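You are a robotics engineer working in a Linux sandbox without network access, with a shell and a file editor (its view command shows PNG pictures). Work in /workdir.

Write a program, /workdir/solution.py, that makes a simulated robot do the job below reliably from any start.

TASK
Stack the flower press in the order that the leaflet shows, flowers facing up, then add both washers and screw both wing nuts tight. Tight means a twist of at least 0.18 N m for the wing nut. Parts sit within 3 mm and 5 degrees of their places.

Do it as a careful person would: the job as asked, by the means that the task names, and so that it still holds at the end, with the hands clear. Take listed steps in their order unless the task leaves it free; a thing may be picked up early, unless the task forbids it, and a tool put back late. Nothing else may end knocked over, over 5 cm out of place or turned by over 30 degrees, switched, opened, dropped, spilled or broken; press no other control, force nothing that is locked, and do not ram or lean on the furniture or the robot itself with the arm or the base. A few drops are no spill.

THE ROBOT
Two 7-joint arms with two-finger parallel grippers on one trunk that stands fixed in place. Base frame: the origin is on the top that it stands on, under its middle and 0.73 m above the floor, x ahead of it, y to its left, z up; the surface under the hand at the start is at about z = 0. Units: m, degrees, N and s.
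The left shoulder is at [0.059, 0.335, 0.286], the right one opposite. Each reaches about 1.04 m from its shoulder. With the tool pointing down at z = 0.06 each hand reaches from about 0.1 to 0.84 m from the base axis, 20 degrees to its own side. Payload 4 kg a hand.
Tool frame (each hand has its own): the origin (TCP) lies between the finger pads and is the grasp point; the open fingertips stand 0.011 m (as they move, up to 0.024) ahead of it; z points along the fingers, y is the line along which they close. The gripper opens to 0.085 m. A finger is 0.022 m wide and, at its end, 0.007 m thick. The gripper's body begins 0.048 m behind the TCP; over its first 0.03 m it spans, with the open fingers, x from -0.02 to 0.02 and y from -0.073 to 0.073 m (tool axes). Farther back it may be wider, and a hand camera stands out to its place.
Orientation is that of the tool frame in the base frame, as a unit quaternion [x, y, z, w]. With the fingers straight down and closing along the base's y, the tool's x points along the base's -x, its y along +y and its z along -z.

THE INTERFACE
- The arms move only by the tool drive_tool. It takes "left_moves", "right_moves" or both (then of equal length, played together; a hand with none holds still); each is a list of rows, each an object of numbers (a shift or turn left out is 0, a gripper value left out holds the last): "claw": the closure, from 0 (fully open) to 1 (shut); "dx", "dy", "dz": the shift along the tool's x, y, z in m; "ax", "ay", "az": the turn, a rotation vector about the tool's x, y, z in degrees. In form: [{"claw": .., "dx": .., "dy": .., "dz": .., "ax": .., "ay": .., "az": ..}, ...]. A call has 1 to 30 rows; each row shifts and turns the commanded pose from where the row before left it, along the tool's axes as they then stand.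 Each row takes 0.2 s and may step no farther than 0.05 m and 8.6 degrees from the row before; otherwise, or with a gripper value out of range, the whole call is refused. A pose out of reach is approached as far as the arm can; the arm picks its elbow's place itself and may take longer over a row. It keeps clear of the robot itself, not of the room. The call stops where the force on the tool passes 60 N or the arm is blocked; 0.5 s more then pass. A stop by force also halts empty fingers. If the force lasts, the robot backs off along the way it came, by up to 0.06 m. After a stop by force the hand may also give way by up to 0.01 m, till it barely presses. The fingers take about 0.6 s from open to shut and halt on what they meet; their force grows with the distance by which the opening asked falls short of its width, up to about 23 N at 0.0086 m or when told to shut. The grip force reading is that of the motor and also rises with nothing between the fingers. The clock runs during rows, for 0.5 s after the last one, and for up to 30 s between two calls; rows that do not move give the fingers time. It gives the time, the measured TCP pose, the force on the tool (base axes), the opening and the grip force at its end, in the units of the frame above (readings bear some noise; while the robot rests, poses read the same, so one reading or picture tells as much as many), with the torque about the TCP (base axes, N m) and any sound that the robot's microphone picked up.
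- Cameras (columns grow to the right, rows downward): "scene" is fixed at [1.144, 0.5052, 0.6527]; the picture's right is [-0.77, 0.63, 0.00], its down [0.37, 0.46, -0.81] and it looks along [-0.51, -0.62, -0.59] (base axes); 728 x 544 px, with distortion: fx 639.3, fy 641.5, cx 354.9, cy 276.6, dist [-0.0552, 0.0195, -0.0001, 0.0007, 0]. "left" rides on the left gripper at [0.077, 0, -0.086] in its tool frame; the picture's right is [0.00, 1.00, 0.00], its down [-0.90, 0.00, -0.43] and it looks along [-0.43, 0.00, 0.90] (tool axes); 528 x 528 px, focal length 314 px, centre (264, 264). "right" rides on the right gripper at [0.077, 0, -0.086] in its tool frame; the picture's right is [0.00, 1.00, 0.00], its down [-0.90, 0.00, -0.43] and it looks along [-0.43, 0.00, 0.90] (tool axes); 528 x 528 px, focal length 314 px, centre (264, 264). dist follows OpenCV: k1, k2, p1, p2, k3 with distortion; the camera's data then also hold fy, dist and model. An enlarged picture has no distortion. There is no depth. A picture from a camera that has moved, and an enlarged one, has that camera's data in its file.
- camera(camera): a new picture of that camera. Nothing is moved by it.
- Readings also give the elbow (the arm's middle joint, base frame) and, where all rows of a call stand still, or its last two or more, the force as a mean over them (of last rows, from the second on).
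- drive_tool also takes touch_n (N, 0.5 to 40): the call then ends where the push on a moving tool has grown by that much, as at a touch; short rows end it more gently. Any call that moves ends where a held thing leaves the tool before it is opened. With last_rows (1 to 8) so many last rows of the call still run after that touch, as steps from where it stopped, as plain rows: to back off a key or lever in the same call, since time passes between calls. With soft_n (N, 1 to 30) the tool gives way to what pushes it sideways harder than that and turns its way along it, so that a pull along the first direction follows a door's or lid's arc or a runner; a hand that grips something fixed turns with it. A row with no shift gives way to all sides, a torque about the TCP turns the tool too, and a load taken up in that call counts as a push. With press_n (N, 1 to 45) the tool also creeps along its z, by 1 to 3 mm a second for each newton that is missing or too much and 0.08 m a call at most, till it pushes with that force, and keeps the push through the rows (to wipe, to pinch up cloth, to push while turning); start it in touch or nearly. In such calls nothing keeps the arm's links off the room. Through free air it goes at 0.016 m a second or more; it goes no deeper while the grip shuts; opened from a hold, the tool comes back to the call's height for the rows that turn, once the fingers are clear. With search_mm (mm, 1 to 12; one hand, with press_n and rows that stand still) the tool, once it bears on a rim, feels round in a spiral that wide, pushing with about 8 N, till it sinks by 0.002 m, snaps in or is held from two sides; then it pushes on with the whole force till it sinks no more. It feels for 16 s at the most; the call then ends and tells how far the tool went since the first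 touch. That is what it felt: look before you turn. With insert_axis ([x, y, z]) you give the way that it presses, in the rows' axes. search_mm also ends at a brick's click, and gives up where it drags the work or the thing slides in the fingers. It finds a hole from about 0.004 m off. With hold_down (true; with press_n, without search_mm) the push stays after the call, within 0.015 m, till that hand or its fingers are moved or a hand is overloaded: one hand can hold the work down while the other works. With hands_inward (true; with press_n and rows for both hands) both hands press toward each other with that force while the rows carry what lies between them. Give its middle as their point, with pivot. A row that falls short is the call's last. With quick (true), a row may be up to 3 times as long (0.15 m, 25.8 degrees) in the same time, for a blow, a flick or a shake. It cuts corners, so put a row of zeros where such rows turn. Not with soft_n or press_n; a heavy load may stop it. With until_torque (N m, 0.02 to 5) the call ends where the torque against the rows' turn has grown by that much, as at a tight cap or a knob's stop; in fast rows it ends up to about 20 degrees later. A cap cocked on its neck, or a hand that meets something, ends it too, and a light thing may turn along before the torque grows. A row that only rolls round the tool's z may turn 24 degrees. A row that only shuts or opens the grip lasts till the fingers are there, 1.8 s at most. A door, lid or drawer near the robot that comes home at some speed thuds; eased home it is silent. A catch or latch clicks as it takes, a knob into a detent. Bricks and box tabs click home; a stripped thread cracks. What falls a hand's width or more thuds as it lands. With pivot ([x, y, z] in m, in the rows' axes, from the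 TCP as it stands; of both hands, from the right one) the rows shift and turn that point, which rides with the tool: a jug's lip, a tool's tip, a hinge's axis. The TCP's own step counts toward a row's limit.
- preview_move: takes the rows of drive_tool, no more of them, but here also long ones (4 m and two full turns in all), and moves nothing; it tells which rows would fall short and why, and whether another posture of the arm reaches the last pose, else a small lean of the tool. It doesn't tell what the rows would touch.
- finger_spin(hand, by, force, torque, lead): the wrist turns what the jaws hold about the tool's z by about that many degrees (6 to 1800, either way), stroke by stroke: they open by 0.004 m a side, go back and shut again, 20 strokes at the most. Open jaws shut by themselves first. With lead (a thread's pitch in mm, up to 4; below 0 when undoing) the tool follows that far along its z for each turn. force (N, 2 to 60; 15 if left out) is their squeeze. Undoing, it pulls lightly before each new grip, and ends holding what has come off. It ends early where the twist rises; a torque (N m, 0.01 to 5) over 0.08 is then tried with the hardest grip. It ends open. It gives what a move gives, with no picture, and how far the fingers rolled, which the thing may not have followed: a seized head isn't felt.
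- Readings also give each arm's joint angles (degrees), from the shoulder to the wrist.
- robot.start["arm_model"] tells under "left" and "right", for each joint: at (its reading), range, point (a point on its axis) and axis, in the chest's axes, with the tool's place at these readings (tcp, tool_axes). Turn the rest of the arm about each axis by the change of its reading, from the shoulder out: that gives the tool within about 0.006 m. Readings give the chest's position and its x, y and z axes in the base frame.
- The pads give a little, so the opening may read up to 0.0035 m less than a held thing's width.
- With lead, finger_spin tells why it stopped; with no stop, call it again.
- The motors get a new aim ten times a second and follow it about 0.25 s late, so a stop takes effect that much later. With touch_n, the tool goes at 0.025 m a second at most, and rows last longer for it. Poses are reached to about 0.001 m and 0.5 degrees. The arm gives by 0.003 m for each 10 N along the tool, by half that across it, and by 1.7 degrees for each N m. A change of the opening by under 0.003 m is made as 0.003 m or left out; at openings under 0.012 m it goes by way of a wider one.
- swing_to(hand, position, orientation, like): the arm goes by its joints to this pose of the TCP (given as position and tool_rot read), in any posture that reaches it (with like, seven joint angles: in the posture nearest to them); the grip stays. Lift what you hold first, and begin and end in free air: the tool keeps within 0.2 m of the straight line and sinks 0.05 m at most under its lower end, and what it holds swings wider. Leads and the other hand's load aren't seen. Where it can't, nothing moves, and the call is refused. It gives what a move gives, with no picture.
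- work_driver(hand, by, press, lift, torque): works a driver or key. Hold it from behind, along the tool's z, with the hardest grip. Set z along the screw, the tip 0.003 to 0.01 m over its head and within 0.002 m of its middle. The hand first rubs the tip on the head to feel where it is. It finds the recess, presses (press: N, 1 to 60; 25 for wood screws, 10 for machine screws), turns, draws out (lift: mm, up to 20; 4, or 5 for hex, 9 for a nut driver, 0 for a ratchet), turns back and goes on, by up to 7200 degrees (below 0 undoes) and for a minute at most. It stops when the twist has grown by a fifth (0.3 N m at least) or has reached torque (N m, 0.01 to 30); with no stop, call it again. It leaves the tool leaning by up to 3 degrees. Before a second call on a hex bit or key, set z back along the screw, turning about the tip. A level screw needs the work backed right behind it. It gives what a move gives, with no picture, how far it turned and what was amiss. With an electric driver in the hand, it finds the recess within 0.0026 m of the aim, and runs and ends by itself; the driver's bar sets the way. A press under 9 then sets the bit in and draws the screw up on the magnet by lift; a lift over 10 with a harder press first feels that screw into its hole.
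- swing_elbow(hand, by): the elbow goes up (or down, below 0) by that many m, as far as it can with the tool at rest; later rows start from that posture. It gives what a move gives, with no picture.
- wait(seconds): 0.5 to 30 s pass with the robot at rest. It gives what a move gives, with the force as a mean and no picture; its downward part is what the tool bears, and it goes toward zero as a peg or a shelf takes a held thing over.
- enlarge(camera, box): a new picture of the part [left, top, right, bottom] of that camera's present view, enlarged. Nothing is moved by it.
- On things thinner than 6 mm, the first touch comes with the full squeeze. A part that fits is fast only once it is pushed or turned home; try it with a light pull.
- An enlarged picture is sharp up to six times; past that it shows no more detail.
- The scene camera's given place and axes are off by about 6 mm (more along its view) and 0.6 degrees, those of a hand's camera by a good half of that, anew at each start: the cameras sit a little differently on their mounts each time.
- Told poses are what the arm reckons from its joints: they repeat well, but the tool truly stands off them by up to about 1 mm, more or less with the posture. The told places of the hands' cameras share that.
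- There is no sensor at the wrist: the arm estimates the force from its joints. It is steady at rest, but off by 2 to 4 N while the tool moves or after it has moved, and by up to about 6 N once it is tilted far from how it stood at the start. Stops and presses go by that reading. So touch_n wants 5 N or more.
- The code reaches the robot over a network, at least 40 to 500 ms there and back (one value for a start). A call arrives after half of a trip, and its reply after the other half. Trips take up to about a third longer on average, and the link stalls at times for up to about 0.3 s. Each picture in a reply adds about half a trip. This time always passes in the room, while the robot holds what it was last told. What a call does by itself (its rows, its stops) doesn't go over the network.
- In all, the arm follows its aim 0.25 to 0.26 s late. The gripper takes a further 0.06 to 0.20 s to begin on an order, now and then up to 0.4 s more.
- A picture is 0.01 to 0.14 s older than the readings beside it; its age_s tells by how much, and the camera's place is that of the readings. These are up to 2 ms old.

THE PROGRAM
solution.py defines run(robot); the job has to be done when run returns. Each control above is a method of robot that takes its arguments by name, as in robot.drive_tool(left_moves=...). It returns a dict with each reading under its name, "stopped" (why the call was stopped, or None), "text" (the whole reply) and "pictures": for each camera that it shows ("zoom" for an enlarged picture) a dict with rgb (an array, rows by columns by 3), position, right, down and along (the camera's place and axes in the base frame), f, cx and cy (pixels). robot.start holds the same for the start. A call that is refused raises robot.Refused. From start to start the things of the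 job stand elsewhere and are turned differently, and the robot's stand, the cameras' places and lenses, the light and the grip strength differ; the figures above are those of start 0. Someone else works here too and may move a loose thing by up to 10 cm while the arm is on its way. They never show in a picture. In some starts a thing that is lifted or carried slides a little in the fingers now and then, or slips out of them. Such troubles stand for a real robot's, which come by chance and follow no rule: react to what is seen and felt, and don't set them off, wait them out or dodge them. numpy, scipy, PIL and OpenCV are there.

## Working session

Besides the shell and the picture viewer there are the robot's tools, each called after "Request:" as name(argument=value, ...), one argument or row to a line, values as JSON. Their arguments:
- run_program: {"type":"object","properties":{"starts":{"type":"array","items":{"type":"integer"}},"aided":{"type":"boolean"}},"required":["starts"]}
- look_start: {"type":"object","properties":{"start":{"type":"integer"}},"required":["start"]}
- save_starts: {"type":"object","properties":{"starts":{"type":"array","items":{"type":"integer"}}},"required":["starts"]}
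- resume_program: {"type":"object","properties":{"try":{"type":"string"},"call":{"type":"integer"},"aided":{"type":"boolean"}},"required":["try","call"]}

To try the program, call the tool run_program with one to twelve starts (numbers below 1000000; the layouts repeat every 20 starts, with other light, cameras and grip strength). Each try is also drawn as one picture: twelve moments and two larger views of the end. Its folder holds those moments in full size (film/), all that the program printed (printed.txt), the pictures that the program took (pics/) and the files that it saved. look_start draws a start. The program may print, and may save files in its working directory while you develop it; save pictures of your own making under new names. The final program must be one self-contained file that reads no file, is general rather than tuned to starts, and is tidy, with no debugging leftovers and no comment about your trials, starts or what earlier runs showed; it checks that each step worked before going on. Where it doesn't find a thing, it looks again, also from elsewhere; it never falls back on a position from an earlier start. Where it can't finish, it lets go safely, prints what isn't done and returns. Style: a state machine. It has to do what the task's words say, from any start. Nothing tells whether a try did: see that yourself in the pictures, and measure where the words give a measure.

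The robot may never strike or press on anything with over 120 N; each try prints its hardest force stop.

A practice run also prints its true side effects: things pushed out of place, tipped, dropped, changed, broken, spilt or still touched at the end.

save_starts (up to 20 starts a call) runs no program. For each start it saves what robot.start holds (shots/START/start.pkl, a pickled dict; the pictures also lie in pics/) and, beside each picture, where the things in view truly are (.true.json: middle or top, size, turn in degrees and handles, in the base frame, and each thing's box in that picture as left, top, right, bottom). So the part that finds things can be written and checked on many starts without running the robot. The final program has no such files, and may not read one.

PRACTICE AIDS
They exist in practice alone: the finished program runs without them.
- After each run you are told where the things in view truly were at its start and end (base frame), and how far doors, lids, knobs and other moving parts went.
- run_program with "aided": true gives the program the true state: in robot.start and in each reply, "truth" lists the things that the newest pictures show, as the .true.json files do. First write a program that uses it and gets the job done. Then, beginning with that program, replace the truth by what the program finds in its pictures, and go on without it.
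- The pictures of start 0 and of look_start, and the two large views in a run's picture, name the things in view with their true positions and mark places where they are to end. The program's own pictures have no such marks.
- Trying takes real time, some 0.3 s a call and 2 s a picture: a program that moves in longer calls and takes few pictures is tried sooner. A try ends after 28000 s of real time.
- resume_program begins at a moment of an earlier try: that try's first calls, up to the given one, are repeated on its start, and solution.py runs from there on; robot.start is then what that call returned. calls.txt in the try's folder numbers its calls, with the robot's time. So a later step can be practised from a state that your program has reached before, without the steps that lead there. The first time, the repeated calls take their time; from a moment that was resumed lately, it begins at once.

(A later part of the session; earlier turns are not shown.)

```bash
cd /workdir && sed -n 1,400p dev/p5_job.py
```

```text
# ---------------------------------------------------------------- grips

FINGER_WIDTH = 0.022
LEANS = (0, 10, -10, 20, -18, 28, 36, 44)
PLATE_OPENING = 0.070
WASHER_OPENING = 0.026
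CORNER_LEAN = 46
DRAG_LENGTH = 0.024
NUT_OPENING = 0.042
HUB_OPENING = 0.028
HUB_WIDTHS = (0.011, 0.0148)
NUT_VIEW_Z = CARRY_Z + 0.006


@dataclass
class Plan:
    """One way for an arm to do a step: the poses that it has to take, and what comes after it."""
    arm: Arm
    poses: list
    opening: float
    cost: float = 0.0
    part: Part = None
    then: object = None


def pose_for(in_hand, goal):
    """The pose that brings a frame which rides with the tool as near as can be to a goal frame."""
    azimuth, lean = pose_of(goal @ invert(in_hand))[3:]
    return pose_with(in_hand[:3, 3], goal[:3, 3], azimuth, lean)


def lean_to_level(in_hand):
    """The lean at which the z axis of a frame that rides with the tool points up."""
    return float(np.degrees(np.arctan2(in_hand[0, 2], -in_hand[2, 2])))


def over(pose):
    return raised(pose, max(CARRY_Z, pose[2] + 0.06))


def pinch(place, lowest, width, azimuth, lean=0.0):
    """The pose that brings the fingertips, closed to a width, to a place but no lower than a height."""
    z = max(place[2], lowest + 0.009 * abs(np.sin(np.radians(lean))))
    return pose_with((0, 0, fingertip_reach(width)), at_height(place, z), azimuth, lean)


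def lowest_fingertip(pose, width):
    return apply(tool_frame(pose), box_corners((-0.009, 0.009), [0], [fingertip_reach(width)]))[:, 2].min()


def finger_prints(pose, opening, width):
    """Points that the fingertips sweep as they close from an opening to a width."""
    ys = np.linspace(width / 2 + 0.003, opening / 2 + 0.007, 4)
    return apply(tool_frame(pose), box_corners(FINGER_WIDTH * np.linspace(-0.5, 0.5, 5), [*ys, *-ys], [fingertip_reach(width)]))


def plate_grip(plate, floor, azimuth, lean, offset=0.0, overhang=0.0045):
    """The pose in which the fingertips take a plate by its long edges and reach a little below it."""
    thickness, sag = THICKNESS[plate.kind], max(abs(plate.frame[2, 1]) * PLATE_SIZE[1] / 2 - 0.001, 0.0)
    spare = np.clip(plate.centre[2] - sag - thickness - floor - 0.0045, -0.0005, 0.0025)
    place = apply(plate.frame, (offset, 0, -min(thickness + overhang, 0.0095))) - sag * UP
    return pinch(place, floor + spare, PLATE_SIZE[1], azimuth, lean)


def lies_bare(washer, floor):
    return tilt_of(washer.frame) < 12 and washer.centre[2] < floor + WASHER_THICKNESS + 0.002


def washer_grips(washer, floor):
    """Poses in which the fingers take a washer by its rim, each with the lean that then holds it level.

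    On a rail the fingertips reach down past it. If it leans they stand beside what it leans on.
    If it lies bare on the floor only their sharp corners get a hold on it.
    """
    width, tilt = 2 * WASHER_RADIUS, tilt_of(washer.frame)
    if lies_bare(washer, floor):
        corner = np.array([-FINGER_WIDTH / 2, 0.0, fingertip_reach(width)])
        return [(pose_with(corner, at_height(washer.centre + 0.0005 * heading(azimuth), floor), azimuth, lean), lean)
                for azimuth in range(0, 360, 10) for lean in (CORNER_LEAN, CORNER_LEAN - 9)]
    if tilt >= 12:
        downhill = bearing(washer.frame[:3, 2])
        place = at_height(washer.centre + 0.008 * heading(downhill), floor + 0.001)
        return [(pinch(place, 0.0, width, downhill + turn), lean) for turn, lean in ((0, tilt), (180, -tilt))]
    return [(pinch(washer.centre - 0.005 * UP, floor - 0.0005, width, azimuth, lean), lean)
            for azimuth in range(0, 360, 10) for lean in (0, 10, -10, 20, 30)]


def press_viewpoints(centre, azimuth, lean, asides=(0.07, -0.07), depths=(0.10, 0.085)):
    """Poses from which the camera sees both bolts past the fingers and what they hold."""
    poses = np.array([pose_with((0.045 + 0.0005 * min(lean, 0), aside, depth), at_height(centre, BOLT_TOP_Z), azimuth, lean)
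                      for aside in asides for depth in depths])
    poses[:, 2] = np.maximum(poses[:, 2], CARRY_Z)
    return poses


def bolt_poses(top, point_in_tool, azimuth, lean):
    """The pose from which a held point and a bolt's top are both seen, and the one that joins them."""
    viewpoint = pose_with(point_in_tool, top + 0.02 * UP - 0.028 * heading(azimuth), azimuth, lean)
    return [raised(viewpoint, max(viewpoint[2], CARRY_Z)), pose_with(point_in_tool, top, azimuth, lean)]


# ---------------------------------------------------------------- the job

STROKE_STEP = 22.5
FREE_TURN = 2000.0
CAUGHT_HEIGHT = 0.0038
LOW_HEIGHT = -0.0012
TIGHTENING_STEPS = (30.0, 6.0)
HOLDING_SPOTS = np.array([(-0.028, 0.0, 0.0), (-0.034, 0.014, 0.0), (-0.034, -0.014, 0.0)])
HOLDING_LEANS = (-60, -55, -50, -45, -40, -30, 40, 50, 60, 70)
HOLDING_FORCE = 25.0
TIGHT_OPENING = 0.0146
TIGHT_TWIST = 0.85
EASED_BY = 2.5
ASTRAY_TURN = 12.0
ASTRAY_SHIFT = 0.02
MOST_STEPS = 18
MOST_SETBACKS = 10
MOST_STATES = 120


class Job:
    """The state machine. Each state is a method that does one thing, checks it, and gives the next state."""

    def __init__(self, robot):
        self.robot, self.room = robot, Room()
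        self.arms = [Arm(robot, side, self.room) for side in ("left", "right")]
        self.arm, self.to_calibrate = self.arms[1], list(self.arms)
        self.overview = None
        self.steps, self.done = [], 0
        self.loose, self.false_leads, self.vacated = [], [], []
        self.nut_heights, self.tight_at, self.turned = {}, {}, 0.0
        self.search_places = [0.0, 0.22, -0.22]
        self.mishap, self.press_home, self.press_in_doubt = None, None, False
        self.setbacks = self.misses = self.states_run = 0
        self.random, self.whim = np.random.default_rng(0), np.zeros(4)

    def run(self, state):
        while state is not None:
            note_state(self, state)
            try:
                state = state()
            except (Setback, self.robot.Refused) as setback:
                print(f"Setback: {setback}.")
                self.setbacks += 1
                self.whim = self.random.normal(0.0, 0.1 * min(self.setbacks, 3), 4)
                state = self.recover
            self.states_run += 1
            if state is not None and (self.setbacks > MOST_SETBACKS or self.states_run > MOST_STATES):
                state = self.finish

    # -- progress: a step is a kind of part and, for washers and nuts, the bolt (1 or -1) that it goes on

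    @property
    def wanted(self):
        return self.steps[self.done][0]

    @property
    def end(self):
        return self.steps[self.done][1]

    @property
    def stacked(self):
        return ["base"] + [kind for kind, _ in self.steps[:self.done] if kind in KIT]

    @property
    def bolt(self):
        return bolt_top(self.room.press, self.end)

    @property
    def seat(self):
        """Height of a washer's top on the lid, where a nut comes to rest."""
        return self.room.stack_top + WASHER_THICKNESS

    def step_done(self):
        self.room.stack_top += THICKNESS.get(self.wanted, 0.0)
        self.done += 1
        self.setbacks = self.misses = self.states_run = 0
        self.mishap, self.false_leads, self.whim = None, [], np.zeros(4)
        note('STEP DONE', self.done, dump(self))
        return self.next_step

    # -- choosing and moving

    def best(self, plans, least_ease=-0.3):
        """The plan that an arm takes best, and its merit. After a setback a whim favours other ways than before."""
        best, best_merit = None, -np.inf
        for plan in sorted(plans, key=lambda plan: plan.cost):
            azimuth, lean = plan.poses[0][3:]
            cost = plan.cost + self.whim @ (plan.arm.outward, *heading(azimuth)[:2], lean / 30)
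            cost += 0.06 * (plan.arm is not self.arm) + abs(wrap(azimuth - plan.arm.pose[3])) / 4000
            if 0.7 - cost > best_merit:
                ease = plan.arm.ease(plan.poses, plan.opening).min()
                merit = min(ease, 0.7) - cost - 3.0 * (ease < 0)
                if ease > least_ease and merit > best_merit:
                    best, best_merit = plan, merit
        return best, best_merit

    def choose(self, plans):
        plan, merit = self.best(plans)
        if plan is None:
            raise Setback("no arm can get there")
        note('plan', plan.arm.side, plan.poses[0], merit)
        return plan

    def go(self, plan):
        """Take a plan's first pose, with the other arm out of the way unless it holds the press."""
        self.arm = plan.arm
        for other in self.arms:
            if self.room.holder is None and (other is not self.arm or other.is_twisted()):
                other.park()
        self.arm.travel(plan.poses[0], None if self.arm.load else plan.opening)
        return plan

    def look_over(self, spot):
        """A picture of the ground around a spot."""
        across, middle = bearing(self.room.board[:3, 1]), self.room.board[:3, 3]
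        plans = [Plan(arm, [pose_with((0, 0, 0.25), at_height(spot + pull * (middle - spot), BOARD_Z), across + turn, lean)],
                      FULL_OPENING, abs(wrap(turn, 180)) / 200 + lean / 100 + 2 * pull)
                 for arm, turn, lean, pull in itertools.product(self.arms, range(0, 360, 30), (0, 12, 25), (0, 0.25, 0.5))]
        return self.go(self.choose(plans)).arm.look()

    # -- keeping track of the parts

    def in_stock(self):
        return [part for part in self.loose if part.kind == self.wanted]

    def cover_of(self, plate):
        return next((other for other in self.loose
                     if other is not plate and other.kind == plate.under and plate.overlap(other, 0.004)[0] > 0), None)

    def stack_overlap(self, plate):
        return plate.overlap(Part("base", self.room.press), 0.01)[0]

    def plates_in(self, view, spot, size):
        levels = (0.018, 0.027) + ((0.011, 0.04, 0.055, 0.07, 0.085) if self.setbacks else ())
        return [plate for plate in measure_plates(view, spot, size, levels, self.room.board)
                if plate.kind != "base" and not (plate.kind == self.stacked[-1] and self.stack_overlap(plate) > 0.7)]

    def small_parts_in(self, view, spot, size):
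        """Loose washers or nuts, whichever are wanted, on the board and on the lid."""
        nut_finder = partial(find_nuts, least_brass=FAINT_BRASS if self.setbacks > 2 else CLEAR_BRASS)
        finder, z = (nut_finder, BOARD_Z) if self.wanted == "nut" else (find_washers, RAIL_Z)
        stack, *posts = self.room.press_bodies()
        region = rigid(self.room.board[:3, :3], at_height(spot, z))
        found = finder(view.without(stack, *posts), region, (size, size))
        if not self.setbacks:
            return [part for part in found if board_margin(self.room.board, part.centre) > 0]
        on_lid = finder(view, self.room.on_press(self.room.stack_top), PLATE_SIZE)
        return found + [part for part in on_lid if min(gap(part.centre, bolt_top(self.room.press, end)) for end in (1, -1)) > 0.011]

    def take_stock(self, view, spot, size):
        """Note the loose parts of the sort now wanted that a picture shows around a spot."""
        found = (self.plates_in if self.wanted in KIT else self.small_parts_in)(view, spot, size)
        found = [part for part in found if all(gap(part.centre, lead) > 0.02 for lead in self.false_leads)]
        for part in found:
            part.view = view
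        self.loose = found + [old for old in self.loose
                              if not any(new.kind == old.kind and gap(new.centre, old.centre) < 0.02 for new in found)]
        note('stock', stock_text(found))
        return found

    def approach(self, plan, tolerance):
        """Go over a part and look at it again; gives it as it lies now, or None if it is no longer there."""
        old = self.go(plan).part
        self.loose.remove(old)
        for part in self.take_stock(self.arm.look(), old.centre, 0.26):
            if part.kind == old.kind and gap(part.centre, old.centre) < tolerance:
                return part
        self.mishap, self.misses = old.centre, self.misses + 1
        if self.misses % 3 == 0:
            raise Setback(f"the {old.kind} is not where it was seen")
        return None

    def dismiss(self, part):
        """What did not stand a close look is passed over until a search finds nothing else."""
        self.loose.remove(part)
        self.false_leads.append(part.centre)
        return self.next_step

    def ground_around(self, part):
        """How much room there is at points beside a part, as a function."""
        if part.view is None:
            return self.room.to_press
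        ground = Ground(part.view.without(part.corners(0.002), *self.room.press_bodies()), self.room.board)
        return lambda points: np.minimum(ground.clearance(points), self.room.to_press(points) - 0.003)

    def pick_up(self, part, least, most):
        self.arm.grasp(part, least, most)
        self.loose.remove(part)
        self.arm.lift()

    def update_load(self, zoom, frame, support):
        """Note how a small part sits in the hand. A picture tells little of its height, so what was known counts too."""
        load = self.arm.load
        note('in hand', slip_text(zoom.tool @ load.frame, frame), support)
        if support < 0.6:
            raise Setback(f"the {load.part.kind} cannot be made out in the hand")
        known, seen = (zoom.tool @ load.frame)[2, 3], frame[2, 3]
        frame = zoom.settle(frame, (known + seen) / 2, 0.0 if self.setbacks % 2 else 0.001)
        load.frame = invert(zoom.tool) @ frame
        return frame

    def sight_press(self, view):
        """Update the press's place from the plate that is on top of it; False if the picture does not show that."""
        known = self.room.board if self.room.press is None else self.room.press
        slack = 0.013 if self.arm.mount is None or "lid" in self.stacked else 0.004
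        tops = [plate for plate in measure_plates(view, known[:3, 3], 0.45, [self.room.stack_top], self.room.board)
                if plate.kind == self.stacked[-1] and abs(plate.centre[2] - self.room.stack_top) < slack]
        if tops:
            top, yaw = min(tops, key=lambda plate: gap(plate.centre, known[:3, 3])), bearing(known[:3, 0])
            self.room.press = level_frame(at_height(top.centre, BOARD_Z), yaw + wrap(top.yaw - yaw, 180))
            note('press', top.centre, top.yaw)
        return bool(tops)

    def sight_bolts(self, view):
        """Update the press's place from both bolts; gives the sightings (view, end, pixel)."""
        sightings, tops = [], []
        radius, scales, slack = (0.022, (0.93, 0.98, 1.03, 1.08), 0.015) if self.arm.mount is None else (0.01, (1.0,), 0.0025)
        for end in (1, -1):
            guess = bolt_top(self.room.press, end)
            zoom = self.arm.look_closely(guess, radius + 0.006)
            tops.append(find_bolt(zoom, guess, radius, scales) if view.sees(guess)[0] else None)
            if tops[-1] is None:
                raise Setback("the bolts are not in sight")
            sightings.append((zoom, end, zoom.project(tops[-1])))
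        if abs(gap(*tops) - 2 * HOLE_X) > slack:
            raise Setback("what was seen are not the two bolts")
        note('bolts', (press_between(tops) - self.room.press)[:2, 3] * 1000, gap(*tops) * 1000, bearing(tops[0] - tops[1]))
        self.room.press = press_between(tops)
        return sightings

    def sight_bolt(self, zoom):
        """Update the place of the bolt now worked on; False if the picture does not show its top."""
        top = find_bolt(zoom, self.bolt, 0.009)
        if top is not None:
            note('bolt', (top - self.bolt)[:2] * 1000)
            self.room.press = translated(self.room.press, top - self.bolt)
        return top is not None

    # -- states: getting ready

    def next_step(self):
        if not self.steps:
            return self.find_workplace
        if self.press_is_astray() and self.setbacks < 2 and not self.press_in_doubt:
            return self.straighten_press
        if self.done == len(self.steps):
            return self.finish
        if self.to_calibrate or self.press_in_doubt:
            return self.locate_press
        if self.wanted == "nut" and self.end in self.nut_heights:
            return self.revisit_press
        if not self.in_stock():
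            return self.search
        return {"washer": self.take_washer, "nut": self.take_nut}.get(self.wanted, self.take_plate)

    def find_workplace(self):
        """Find the board and the leaflet from the fixed camera or, failing that, from a raised hand."""
        for arm in self.arms:
            arm.park(swing=True)
        self.room.board = None
        if self.setbacks % 3 == 2:
            self.arm.travel(np.array([0.5, 0.1 * self.arm.outward, 0.4, 0.0, 15.0]))
            self.overview = self.arm.look()
        else:
            self.overview = View(self.robot.camera(camera="scene")["pictures"]["scene"])
        self.room.board = find_board(self.overview)
        self.room.leaflet = find_leaflet(self.overview, self.room.board)
        if self.setbacks % 3 == 1:
            corners = apply(leaflet_sheet(self.room.leaflet), rectangle_outline(LEAFLET_SIZE)[0])
            zoom = self.robot.enlarge(camera="scene", box=box_around(self.overview, corners, 0.02))["pictures"]["zoom"]
            self.plan_steps(read_order(View(zoom), self.room.leaflet))
            return self.next_step
        return self.read_leaflet

    def read_leaflet(self):
        """Read the leaflet from close by, and correct by its place what was found from afar."""
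        leaflet = self.room.leaflet
        target, facing = apply(leaflet_sheet(leaflet), leaflet_cell(2)), bearing(-leaflet[:3, 1])
        plans = [Plan(arm, [pose_with(apply(arm.camera_in_tool, distance * UP), target, facing + turn, lean)], FULL_OPENING,
                      abs(turn) / 100 + abs(lean + 5) / 100)
                 for arm, distance, turn, lean in itertools.product(self.arms, (0.31, 0.35), (0, 15, -15), (0, -10, -20, -30))]
        view = self.go(self.choose(plans)).arm.look()
        leaflet, support = fit_leaflet(view, leaflet, (0.03, 0.03, 0.004, 0.005, 0.005, 0.03), (0.04, 0.025, 0.012, 0.004))
        note('leaflet', (leaflet - self.room.leaflet)[:3, 3] * 1000, leaflet[:3, 3], bearing(leaflet[:3, 0]), support)
        if support < 0.7:
            raise Setback("the leaflet is not in sight")
        order = read_order(view, leaflet)
        seen, _ = fit_leaflet(self.overview, self.room.leaflet, (0.03, 0.03, 0.03, 0.012, 0.012, 0.012), (0.005, 0.003))
        self.overview.mount = invert(self.overview.told) @ leaflet @ invert(seen) @ self.overview.frame
        self.room.board, self.room.leaflet = find_board(self.overview), leaflet
        note('board', self.room.board[:3, 3], bearing(self.room.board[:3, 0]), order)
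        self.plan_steps(order)
        return self.next_step

    def plan_steps(self, order):
        self.steps = [(kind, 0) for kind in order] + [("washer", 1), ("washer", -1), ("nut", 1), ("nut", -1)]

    def locate_press(self):
```

```bash
cd /workdir && sed -n 401,760p dev/p5_job.py
```

```text
        spot = (self.room.board if self.room.press is None else self.room.press)[:3, 3]
        view = self.look_over(spot)
        found = self.sight_press(view)
        if self.room.press is not None:
            self.take_stock(view, spot, 0.5)
            if self.wanted in KIT and any(self.stack_overlap(plate) > 0 for plate in self.in_stock()) and not self.to_calibrate:
                return self.take_plate
        if not found:
            raise Setback("the press is not in sight")
        self.press_in_doubt = False
        return self.calibrate if self.to_calibrate else self.revisit_press if self.setbacks else self.next_step

    def calibrate(self):
        """Find where a hand's camera sits by looking at the bolts from several sides."""
        arm = self.arm if self.arm in self.to_calibrate else self.to_calibrate[0]
        centre, along = self.room.press[:3, 3], bearing(self.room.press[:3, 0])
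        plans = []
        for turn, depth in zip((0, 90, 180, 270), 2 * (0.11, 0.07)):
            plans.append(self.best([Plan(arm, press_viewpoints(centre, along + turn + slack, lean, [0.0], [depth]), FULL_OPENING,
                                         abs(lean) / 100 + abs(slack) / 400)
                                    for slack in (0, 25, -25) for lean in LEANS], 0.0)[0])
        plans = sorted(filter(None, plans), key=lambda plan: arm.posture(plan.poses[0])[0][6])
        if len(plans) >= 2 and self.setbacks < MOST_SETBACKS - 3:
            sightings = []
            for plan in plans[::1 if arm.read("joint angles")[6] < 0 else -1]:
                sightings += self.sight_bolts(self.go(plan).arm.look())
            mount, press, miss = fit_mount(sightings, self.room.press)
            note('calibrated', arm.side, mount[:3, 3] * 1000, np.degrees(cv2.Rodrigues(mount[:3, :3])[0].ravel()), miss * 1000, len(sightings), press[:2, 3], bearing(press[:3, 0]), arm.gains)
            if miss > 0.001:
                raise Setback("the sightings of the bolts do not agree")
            arm.mount, self.room.press = mount, press
        self.to_calibrate.remove(arm)
        return self.calibrate if self.to_calibrate else self.next_step

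    def search(self):
        """Look over the board, part by part, until the wanted part is found."""
        aside = (0.0, 0.0, -0.13, 0.1)[self.setbacks % 4]
        mishap, self.mishap = self.mishap, None
        for look in range(0 if mishap is not None and board_margin(self.room.board, mishap) > -0.1 else 1, 4):
            if look:
                self.search_places.append(self.search_places.pop(0))
            spot = apply(self.room.board, (self.search_places[0] * (1 + 3 * abs(aside)), aside, 0)) if look else mishap
            self.take_stock(self.look_over(spot), spot, 0.5)
            if self.in_stock():
                return self.next_step
        self.false_leads.clear()
        lid = next((part for part in self.loose if part.kind == "lid"), None)
        if lid is None or self.setbacks % 3:
            raise Setback(f"no {self.wanted} is in sight")
        self.loose.append(Part(self.wanted, translated(lid.frame, -THICKNESS["lid"] * UP), under="lid"))
        return self.take_plate

    # -- states: the plates

    def stack_goals(self, kind):
        """Where a plate goes on the press, as (frame, cost); the prints are all to point one way."""
        top = self.room.stack_top + THICKNESS[kind]
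        either_way = kind == "spacer" or not set(self.stacked) & set(FLOWERS)
        return [(self.room.on_press(top), 0.0), (self.room.on_press(top, 180.0), 0.0 if either_way else 2.0)]

    def rail_goals(self, kind):
        """Free places on the rails, as (frame, cost); best are those from which the press is easily reached."""
        goals = []
        for place in self.vacated:
            plate = Part(kind, translated(place, THICKNESS[kind] * UP))
            if not any(other.kind in KIT and plate.overlap(other, 0.02)[0] > 0 for other in self.loose):
                for turn in (0.0, 180.0):
                    turned = Part(kind, plate.frame @ level_frame(0 * UP, turn))
                    goals.append((turned.frame, min(0.7 - self.best(self.stacking_plans(turned))[1], 6.0)))
        return goals

    def carrying_plans(self, plate, goals, then):
        floor = self.room.floor_under(plate.centre)
        for arm, side, lean in itertools.product(self.arms, (0, 180), LEANS):
            grip = plate_grip(plate, floor, plate.yaw + side, lean)
            for goal, cost in goals:
                laid = pose_for(invert(tool_frame(grip)) @ plate.frame, goal)
                yield Plan(arm, [over(grip), grip, moved(laid, 0.005 * UP), raised(laid, CARRY_Z)], PLATE_OPENING,
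                           cost + abs(lean) / 60 + 0.1 * (lean < 0), plate, then)

    def stacking_plans(self, plate):
        """A plate that lies on or against the press goes before others of its kind."""
        for plan in self.carrying_plans(plate, self.stack_goals(plate.kind), self.thread_plate):
            if plan.arm.mount is not None:
                viewpoints = press_viewpoints(self.room.press[:3, 3], *plan.poses[2][3:])
                plan.poses.append(viewpoints[plan.arm.ease(viewpoints, PLATE_OPENING).argmax()])
                plan.cost += 0.5 * max(1.7 - plate.score, 0.0) + abs(plate.frame[2, 1]) - 5.0 * (self.stack_overlap(plate) > 0)
                yield plan

    def take_plate(self):
        """Take the next plate, or first one that lies on it; one that is far from the press is laid nearer."""
        plans = [plan for plate in self.in_stock() if not self.cover_of(plate) for plan in self.stacking_plans(plate)]
        if self.best(plans)[1] < -1.0:
            for plate in self.in_stock():
                plate = self.cover_of(plate) or plate
                plans += self.carrying_plans(plate, [(goal, cost + 1.0) for goal, cost in self.rail_goals(plate.kind)], self.put_down)
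        plan = self.choose(plans)
        plate = self.approach(plan, 0.015)
        if plate is None or self.cover_of(plate) or abs(wrap(plate.yaw - plan.part.yaw, 180)) > 15:
            return self.next_step
        arm, floor, room_at = self.arm, self.room.floor_under(plate.centre), self.ground_around(plate)
        azimuth, lean = plan.poses[1][3] + wrap(plate.yaw - plan.poses[1][3], 180), plan.poses[1][4]
        grips = [plate_grip(plate, floor, azimuth, lean, offset) for offset in (0.0, 0.012, -0.012, 0.024, -0.024)]
        clear = [grip for grip in grips if room_at(finger_prints(grip, PLATE_OPENING, PLATE_SIZE[1])).min() > 0.001]
        grip = clear[0] if clear else plate_grip(plate, floor, azimuth, lean, overhang=0.0)
        note('grip', grip, len(clear), gap(grip, grips[0]))
        arm.move(moved(grip, 0.022 * UP))
        if not arm.move(grip, touch_n=6):
            arm.move(moved(arm.pose, 0.0035 * UP))
        if abs(plate.centre[2] - THICKNESS[plate.kind] - RAIL_Z) < 0.002 and tilt_of(plate.frame) < 2.5:
            self.vacated.append(level_frame(at_height(plate.centre, RAIL_Z), plate.yaw))
        self.pick_up(plate, PLATE_SIZE[1] - 0.004, PLATE_SIZE[1] + 0.003)
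        return plan.then

    def miss_at_hole(self):
        """How far the bolt under the camera stands off its hole in the held plate, if it can be seen through it."""
        arm, eye = self.arm, (self.arm.frame @ self.arm.camera_in_tool)[:3, 3]
        hole = min(apply(arm.frame @ arm.load.frame, HOLES - THICKNESS[self.wanted] * UP), key=lambda hole: gap(hole, eye))
        top, score = seek(arm.look_closely(hole, 0.008), ring_outline(BOLT_FLAT_RADIUS), at_height(hole, BOLT_TOP_Z), 0.002, 0.0001)
        note('miss', (top - hole) * 1000, score, gap(hole, eye))
        return at_height(top - hole, 0.0) * (score > 0.55 and gap(hole, eye) < 0.05)

    def thread_plate(self):
        """Measure the bolts and the plate in the hand from one place, then lower the plate over the bolts.

        A plate that is held so askew that it would jam on them is laid down flat first.
        """
        arm, load, room = self.arm, self.arm.load, self.room
        thickness, spread = THICKNESS[self.wanted], (0.006, 0.002, 0.004, 0.03, 0.1, 0.03)
        plans = []
        for goal, cost in self.stack_goals(self.wanted):
            laid = pose_for(load.frame, goal)
            plans += [Plan(arm, [viewpoint, moved(laid, 0.005 * UP), raised(laid, CARRY_Z)], PLATE_OPENING, cost)
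                      for viewpoint in press_viewpoints(room.press[:3, 3], *laid[3:])]
        view = self.go(self.choose(plans)).arm.look()
        self.sight_bolts(view)
        frame = find_held_plate(view, view.tool @ load.frame, spread)
        holes = [hole for hole in apply(frame, HOLES) if view.sees(hole)[0]]
        frame, support = fit_plate(view, frame, spread, [arm.look_closely(hole, 0.012) for hole in holes])
        note('in hand', slip_text(view.tool @ load.frame, frame), support)
        if support < 0.7:
            raise Setback(f"the {self.wanted} cannot be made out in the hand")
        load.frame = invert(view.tool) @ frame
        if thickness * abs(frame[2, 1]) > 0.0011:
            return self.put_down
        turn = 0.0 if frame[:3, 0] @ room.press[:3, 0] > 0 else 180.0
        above = pose_for(load.frame, room.on_press(BOLT_TOP_Z + thickness + 0.002, turn))
        aim, free = arm.close_in(above), False
        for attempt in range(2):
            miss = self.miss_at_hole()
            if attempt or np.linalg.norm(miss) > 0.0004:
                above, aim = moved(above, miss), moved(aim, miss)
                arm.play(arm.rows_to(moved(aim, 0.003 * UP), aim))
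            free = arm.move(moved(aim, -0.007 * UP), touch_n=12) and arm.pose[2] < aim[2] - 0.0048
            rep(arm, 'entry')
            if free:
                break
        view = arm.look()
        frame, support = fit_plate(view, view.tool @ load.frame, spread)
        note('entered', slip_text(view.tool @ load.frame, frame), support)
        load.frame = invert(view.tool) @ frame
        if not free or apply(frame, HOLES - thickness * UP)[:, 2].max() > BOLT_TOP_Z - 0.0018:
            raise Setback(f"the {self.wanted} did not go over the bolts")
        tips = lowest_fingertip(above, PLATE_SIZE[1])
        arm.move(moved(above, (room.stack_top + 0.001 - min(tips, BOLT_TOP_Z + 0.001)) * UP), touch_n=6)
        rep(arm, 'down')
        arm.release(PLATE_OPENING, CARRY_Z + 0.012)
        return self.check_stack

    def check_stack(self):
        """Tell from the top of the stack whether the next plate is on it."""
        view, room = self.arm.look(), self.room
        for kind, z in ((self.wanted, room.stack_top + THICKNESS[self.wanted]), (self.stacked[-1], room.stack_top)):
            frame, support = fit_plate(view, room.on_press(z), (0.003, 0.003, 0.005, 0.03, 0.05, 0.03))
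            seen, turn = name_plate(view, frame, board_colour_in(view, room.board))
            note('top', kind, seen, turn, slip_text(room.on_press(z), frame), support)
            misfit = max(tilt_of(frame) / 2.5, np.linalg.norm((frame - room.on_press(z))[:3, 3]) / 0.004)
            if seen != kind or support < 0.6 or misfit > (min(1.0 + 0.2 * self.setbacks, 2.0) if kind == self.wanted else 2.0):
                continue
            if kind != self.wanted:
                return self.search
            if kind in FLOWERS and not set(self.stacked) & set(FLOWERS):
                room.press = room.on_press(BOARD_Z, turn)
            return self.step_done()
        self.setbacks += 1
        return self.locate_press

    # -- states: the washers

    def washer_plans(self, washer):
        """Ways to lift a washer, or to draw one that lies bare to where there is room for that."""
        floor, room_at, width = self.room.floor_under(washer.centre), self.ground_around(washer), 2 * WASHER_RADIUS
        grips, bare = washer_grips(washer, floor), lies_bare(washer, floor)
        for arm, lean in itertools.product(self.arms, {lean for _, lean in grips}):
            at_bolt = self.best([Plan(arm, bolt_poses(self.bolt, 0.019 * UP, azimuth, lean), WASHER_OPENING)
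                                 for azimuth in range(0, 360, 30)], 0.05)[0]
            for grip in [grip for grip, level in grips if level == lean and arm.mount is not None]:
                room = room_at(finger_prints(pinch(washer.centre, 0.0, width, grip[3]) if bare else grip, WASHER_OPENING, width))
                room = np.where(floor > BOARD_Z, 1.0, room)
                cost = abs(lean - bare * CORNER_LEAN) / 60 + 2.0 * (room < 0.001).any() + np.maximum(1 - room / 0.008, 0).mean() * 4
                yield Plan(arm, [over(grip), grip], WASHER_OPENING, cost + 5.0 * (at_bolt is None) - washer.score, washer, self.lift_washer)
        for arm, way, turn in itertools.product(self.arms, range(0, 360, 15), (90, -90)) if bare and floor == BOARD_Z else ():
            track = washer.centre + np.outer(np.linspace(0.004, 0.004 + DRAG_LENGTH, 4), heading(way))
            grip = pinch(track[0], 0.0, 0.0, way + turn)
            room = np.minimum(room_at(track), board_margin(self.room.board, track))
            cost = 1.5 + 60 * np.maximum(np.linspace(0.013, 0.03, 4) - room, 0).sum()
            yield Plan(arm, [over(grip), grip], 0.0, cost - washer.score, washer, self.drag_washer)

    def take_washer(self):
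        """Measure a washer from close by and again from over its grip, then bring the fingers down."""
        washer = self.approach(self.choose([plan for part in self.in_stock() for plan in self.washer_plans(part)]), 0.015)
        if washer is None:
            return self.next_step
        zooms, floor = [], self.room.floor_under(washer.centre)
        for _ in range(2):
            zooms.insert(0, self.arm.look_closely(washer.centre, 0.02))
            washer.frame, support = measure_washer(zooms, washer.centre, floor)
            note('washer', washer.centre * 1000, tilt_of(washer.frame), bearing(washer.frame[:3, 2]), support)
            if support < 0.6:
                return self.dismiss(washer)
            plan = self.go(self.choose(self.washer_plans(washer)))
        arm, grip, bare = self.arm, plan.poses[1], lies_bare(washer, floor)
        aim = arm.close_in(moved(grip, 0.008 * UP), (0.012, 0.0))
        if not arm.move(moved(aim, -(0.014 if bare else 0.008) * UP), touch_n=6):
            if arm.pose[2] > grip[2] + 0.005:
                raise Setback("the fingers met something beside the washer")
            arm.move(moved(arm.pose, (-0.003 if bare else 0.001) * UP))
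        slope = np.arcsin(washer.frame[:3, 2] @ heading(grip[3]))
        washer.frame = level_frame(washer.centre, grip[3]) @ nudge([0, 0, 0, 0, slope, 0])
        self.loose.sort(key=lambda part: part is not washer)
        return plan.then

    def drag_washer(self):
        """Draw the washer along under the shut fingertips, to the side on which they bear on it."""
        arm, washer, across = self.arm, self.loose[0], self.arm.frame[:3, 1]
        shift = at_height(across, 0.0) * np.copysign(DRAG_LENGTH, (arm.pose[:3] - washer.centre) @ across)
        arm.move(moved(pose_of(arm.aim), shift), stride=0.006)
        rep(arm, 'dragged')
        arm.release(0.0, CARRY_Z)
        washer.frame = translated(washer.frame, shift)
        return self.take_washer

    def lift_washer(self):
        self.pick_up(self.loose[0], 2 * WASHER_RADIUS - 0.004, 2 * WASHER_RADIUS + 0.0015)
        return self.thread_washer

    def fit_held_washer(self, zoom):
        load = self.arm.load
        place, _ = seek(zoom, WASHER_OUTLINE, apply(zoom.tool, load.frame[:3, 3]), 0.006, 0.00015)
        fits = [fit_washer(zoom, frame, (0.003, 0.001, 0.003, 0.05, 0.15))
                for frame in (zoom.tool @ load.frame, rigid((zoom.tool @ load.frame)[:3, :3], place))]
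        return self.update_load(zoom, *max(fits, key=lambda fit: fit[1]))

    def thread_washer(self):
        arm, load = self.arm, self.arm.load
        plans = [Plan(arm, bolt_poses(self.bolt, load.frame[:3, 3], azimuth, lean_to_level(load.frame) + slack),
                      WASHER_OPENING, abs(slack) / 20)
                 for azimuth in arm.pose[3] + np.arange(0, 360, 15) for slack in (0, 10, -10)]
        viewpoint = self.go(self.choose(plans)).poses[0]
        zoom = arm.look_closely([self.bolt, apply(arm.frame, load.frame[:3, 3])], 0.014)
        if not self.sight_bolt(zoom):
            raise Setback("the bolt is not in sight")
        self.fit_held_washer(zoom)
        lean = viewpoint[4] + np.clip(lean_to_level(load.frame) - viewpoint[4], -15, 15)
        aim = arm.close_in(pose_with(load.frame[:3, 3], self.bolt + (WASHER_THICKNESS + 0.002) * UP, viewpoint[3], lean),
                           (0.008, 0.004, 0.0))
        depth = np.clip(lowest_fingertip(arm.pose, 2 * WASHER_RADIUS) - self.room.stack_top - 0.0005, 0.006, 0.009)
        arm.move(moved(aim, -depth * UP), touch_n=6)
        rep(arm, 'entered')
        if arm.pose[2] > aim[2] - 0.005:
            arm.feel_for_hole()
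            rep(arm, 'felt')
        zoom = arm.look_closely(apply(arm.frame, load.frame[:3, 3]), 0.016)
        self.sight_bolt(zoom)
        frame = self.fit_held_washer(zoom)
        if gap(frame[:3, 3], self.bolt) > 0.0025 or frame[2, 3] > BOLT_TOP_Z - 0.0005:
            raise Setback("the washer did not go over the bolt")
        arm.release(WASHER_OPENING, CARRY_Z)
        arm.move(viewpoint)
        return self.check_washer

    def check_washer(self):
        zoom = self.arm.look_closely(self.bolt - 0.005 * UP, 0.02)
        if not self.sight_bolt(zoom):
            self.setbacks += 1
            return self.locate_press
        place, score = seek(zoom, ring_outline(WASHER_RADIUS), at_height(self.bolt, self.seat), 0.004, 0.00015)
        note('washer on the lid', (place - self.bolt)[:2] * 1000, score)
        if score > 0.5 and gap(place, self.bolt) < 0.002:
            return self.step_done()
        self.setbacks += 1
        return self.search

    # -- states: the wing nuts

    def stroke_plans(self, arm, azimuths, sweeps=(180.0,)):
        """Ways to turn the nut on the bolt: the poses are one above it, then those of a stroke."""
        place = at_height(self.bolt, self.seat + 0.0025)
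        for azimuth, sweep in itertools.product(azimuths, sweeps) if arm.mount is not None and arm is not self.room.holder else ():
            poses = [pinch(place, 0.0, 2 * HUB_RADIUS, azimuth - turn) for turn in np.arange(0.0, sweep + 1, STROKE_STEP)]
            wrist = np.abs(arm.posture(np.array(poses))[0][:, 6] - 15).max()
            yield Plan(arm, [raised(poses[0], NUT_VIEW_Z), *poses], NUT_OPENING, (180 - sweep) / 60 + max(wrist - 95, 0) / 150)

    def go_over_nut(self):
        self.go(self.choose([plan for arm in self.arms for plan in self.stroke_plans(arm, range(0, 360, 20), (180.0, 90.0))]))

    def nut_plans(self, nut):
        """Ways to lift a nut that stands, to stand up one that lies, or to move one to where there is room for that."""
        floor, room_at, corners = self.room.floor_under(nut.centre), self.ground_around(nut), nut.corners()
        axis, standing = heading(bearing(nut.frame[:3, 2])), tilt_of(nut.frame) < 15
        landing = nut.centre - np.outer((0.008, 0.018, 0.028), axis)
        room_to_stand = floor == BOARD_Z and min(room_at(landing).min(), board_margin(self.room.board, landing).min() - 0.008) > 0.008

        def plan(arm, grip, opening, width, cost, then):
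            tight = room_at(finger_prints(grip, opening, width)) < 0.002
            return Plan(arm, [over(grip), grip], opening, cost + 2.5 * tight.any() + 4 * tight.mean() - nut.score, nut, then)

        for arm in self.arms:
            can_screw = self.best(self.stroke_plans(arm, range(0, 360, 20)), 0.0)[0] is not None
            for turn in (0, 180):
                if standing and can_screw:
                    grip = pinch(at_height(nut.centre, floor + 0.003), 0.0, 2 * HUB_RADIUS, nut.yaw + turn)
                    yield plan(arm, grip, HUB_OPENING, 2 * HUB_RADIUS, 0.0, self.lift_nut)
                elif not standing and room_to_stand:
                    place = at_height(apply(nut.frame, WING_TIP * UP) - 0.008 * axis, floor + 0.0012)
                    grip = pinch(place, 0.0, 2 * WING_RADIUS, bearing(axis) + turn)
                    yield plan(arm, grip, NUT_OPENING, 2 * HUB_RADIUS, 0.0 if can_screw else 0.3, self.stand_nut)
            for turn, lean in itertools.product(range(0, 360, 15), (0, 15, -15)):
                extent = (corners - nut.centre) @ heading(nut.yaw + turn + 90)
                place = at_height(nut.centre + heading(nut.yaw + turn + 90) * (extent.min() + extent.max()) / 2, 0.0)
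                grip = pinch(place, floor + 0.001, np.ptp(extent), nut.yaw + turn, lean)
                cost = 1.2 + 0.5 * abs(np.sin(np.radians(2 * turn))) + abs(lean) / 50
                yield plan(arm, grip, np.ptp(extent) + 0.009, np.ptp(extent), cost, self.shift_nut)

    def take_nut(self):
        """Measure a loose nut from close by and bring the open fingers down beside it."""
        nut = self.approach(self.choose([plan for part in self.in_stock() for plan in self.nut_plans(part)]), 0.035)
        if nut is None:
            return self.next_step
        arm, floor = self.arm, self.room.floor_under(nut.centre)
        frame, support = measure_nut(arm.look_closely(nut.centre, 0.03), at_height(nut.centre, floor))
        note('nut', nut_middle(frame), bearing(frame[:3, 0]), tilt_of(frame), frame[2, 0], support)
        if support < 0.6:
            return self.dismiss(nut)
        nut.frame = frame
        plan = self.choose(self.nut_plans(nut))
        if plan.arm is not arm:
            return self.take_nut
        grip = self.go(plan).poses[1]
        aim = arm.close_in(moved(grip, 0.02 * UP), (0.006, 0.0))
        if not arm.move(moved(aim, -0.02 * UP), touch_n=5):
            if arm.pose[2] > grip[2] + 0.004:
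                raise Setback("the fingers met something beside the nut")
            arm.move(moved(arm.pose, 0.001 * UP))
        self.loose.sort(key=lambda part: part is not nut)
        return plan.then

    def stand_nut(self):
        """Fingers that close slowly on the wings of a lying nut wedge it up onto its hub."""
        arm, grip = self.arm, pose_of(self.arm.aim)
```

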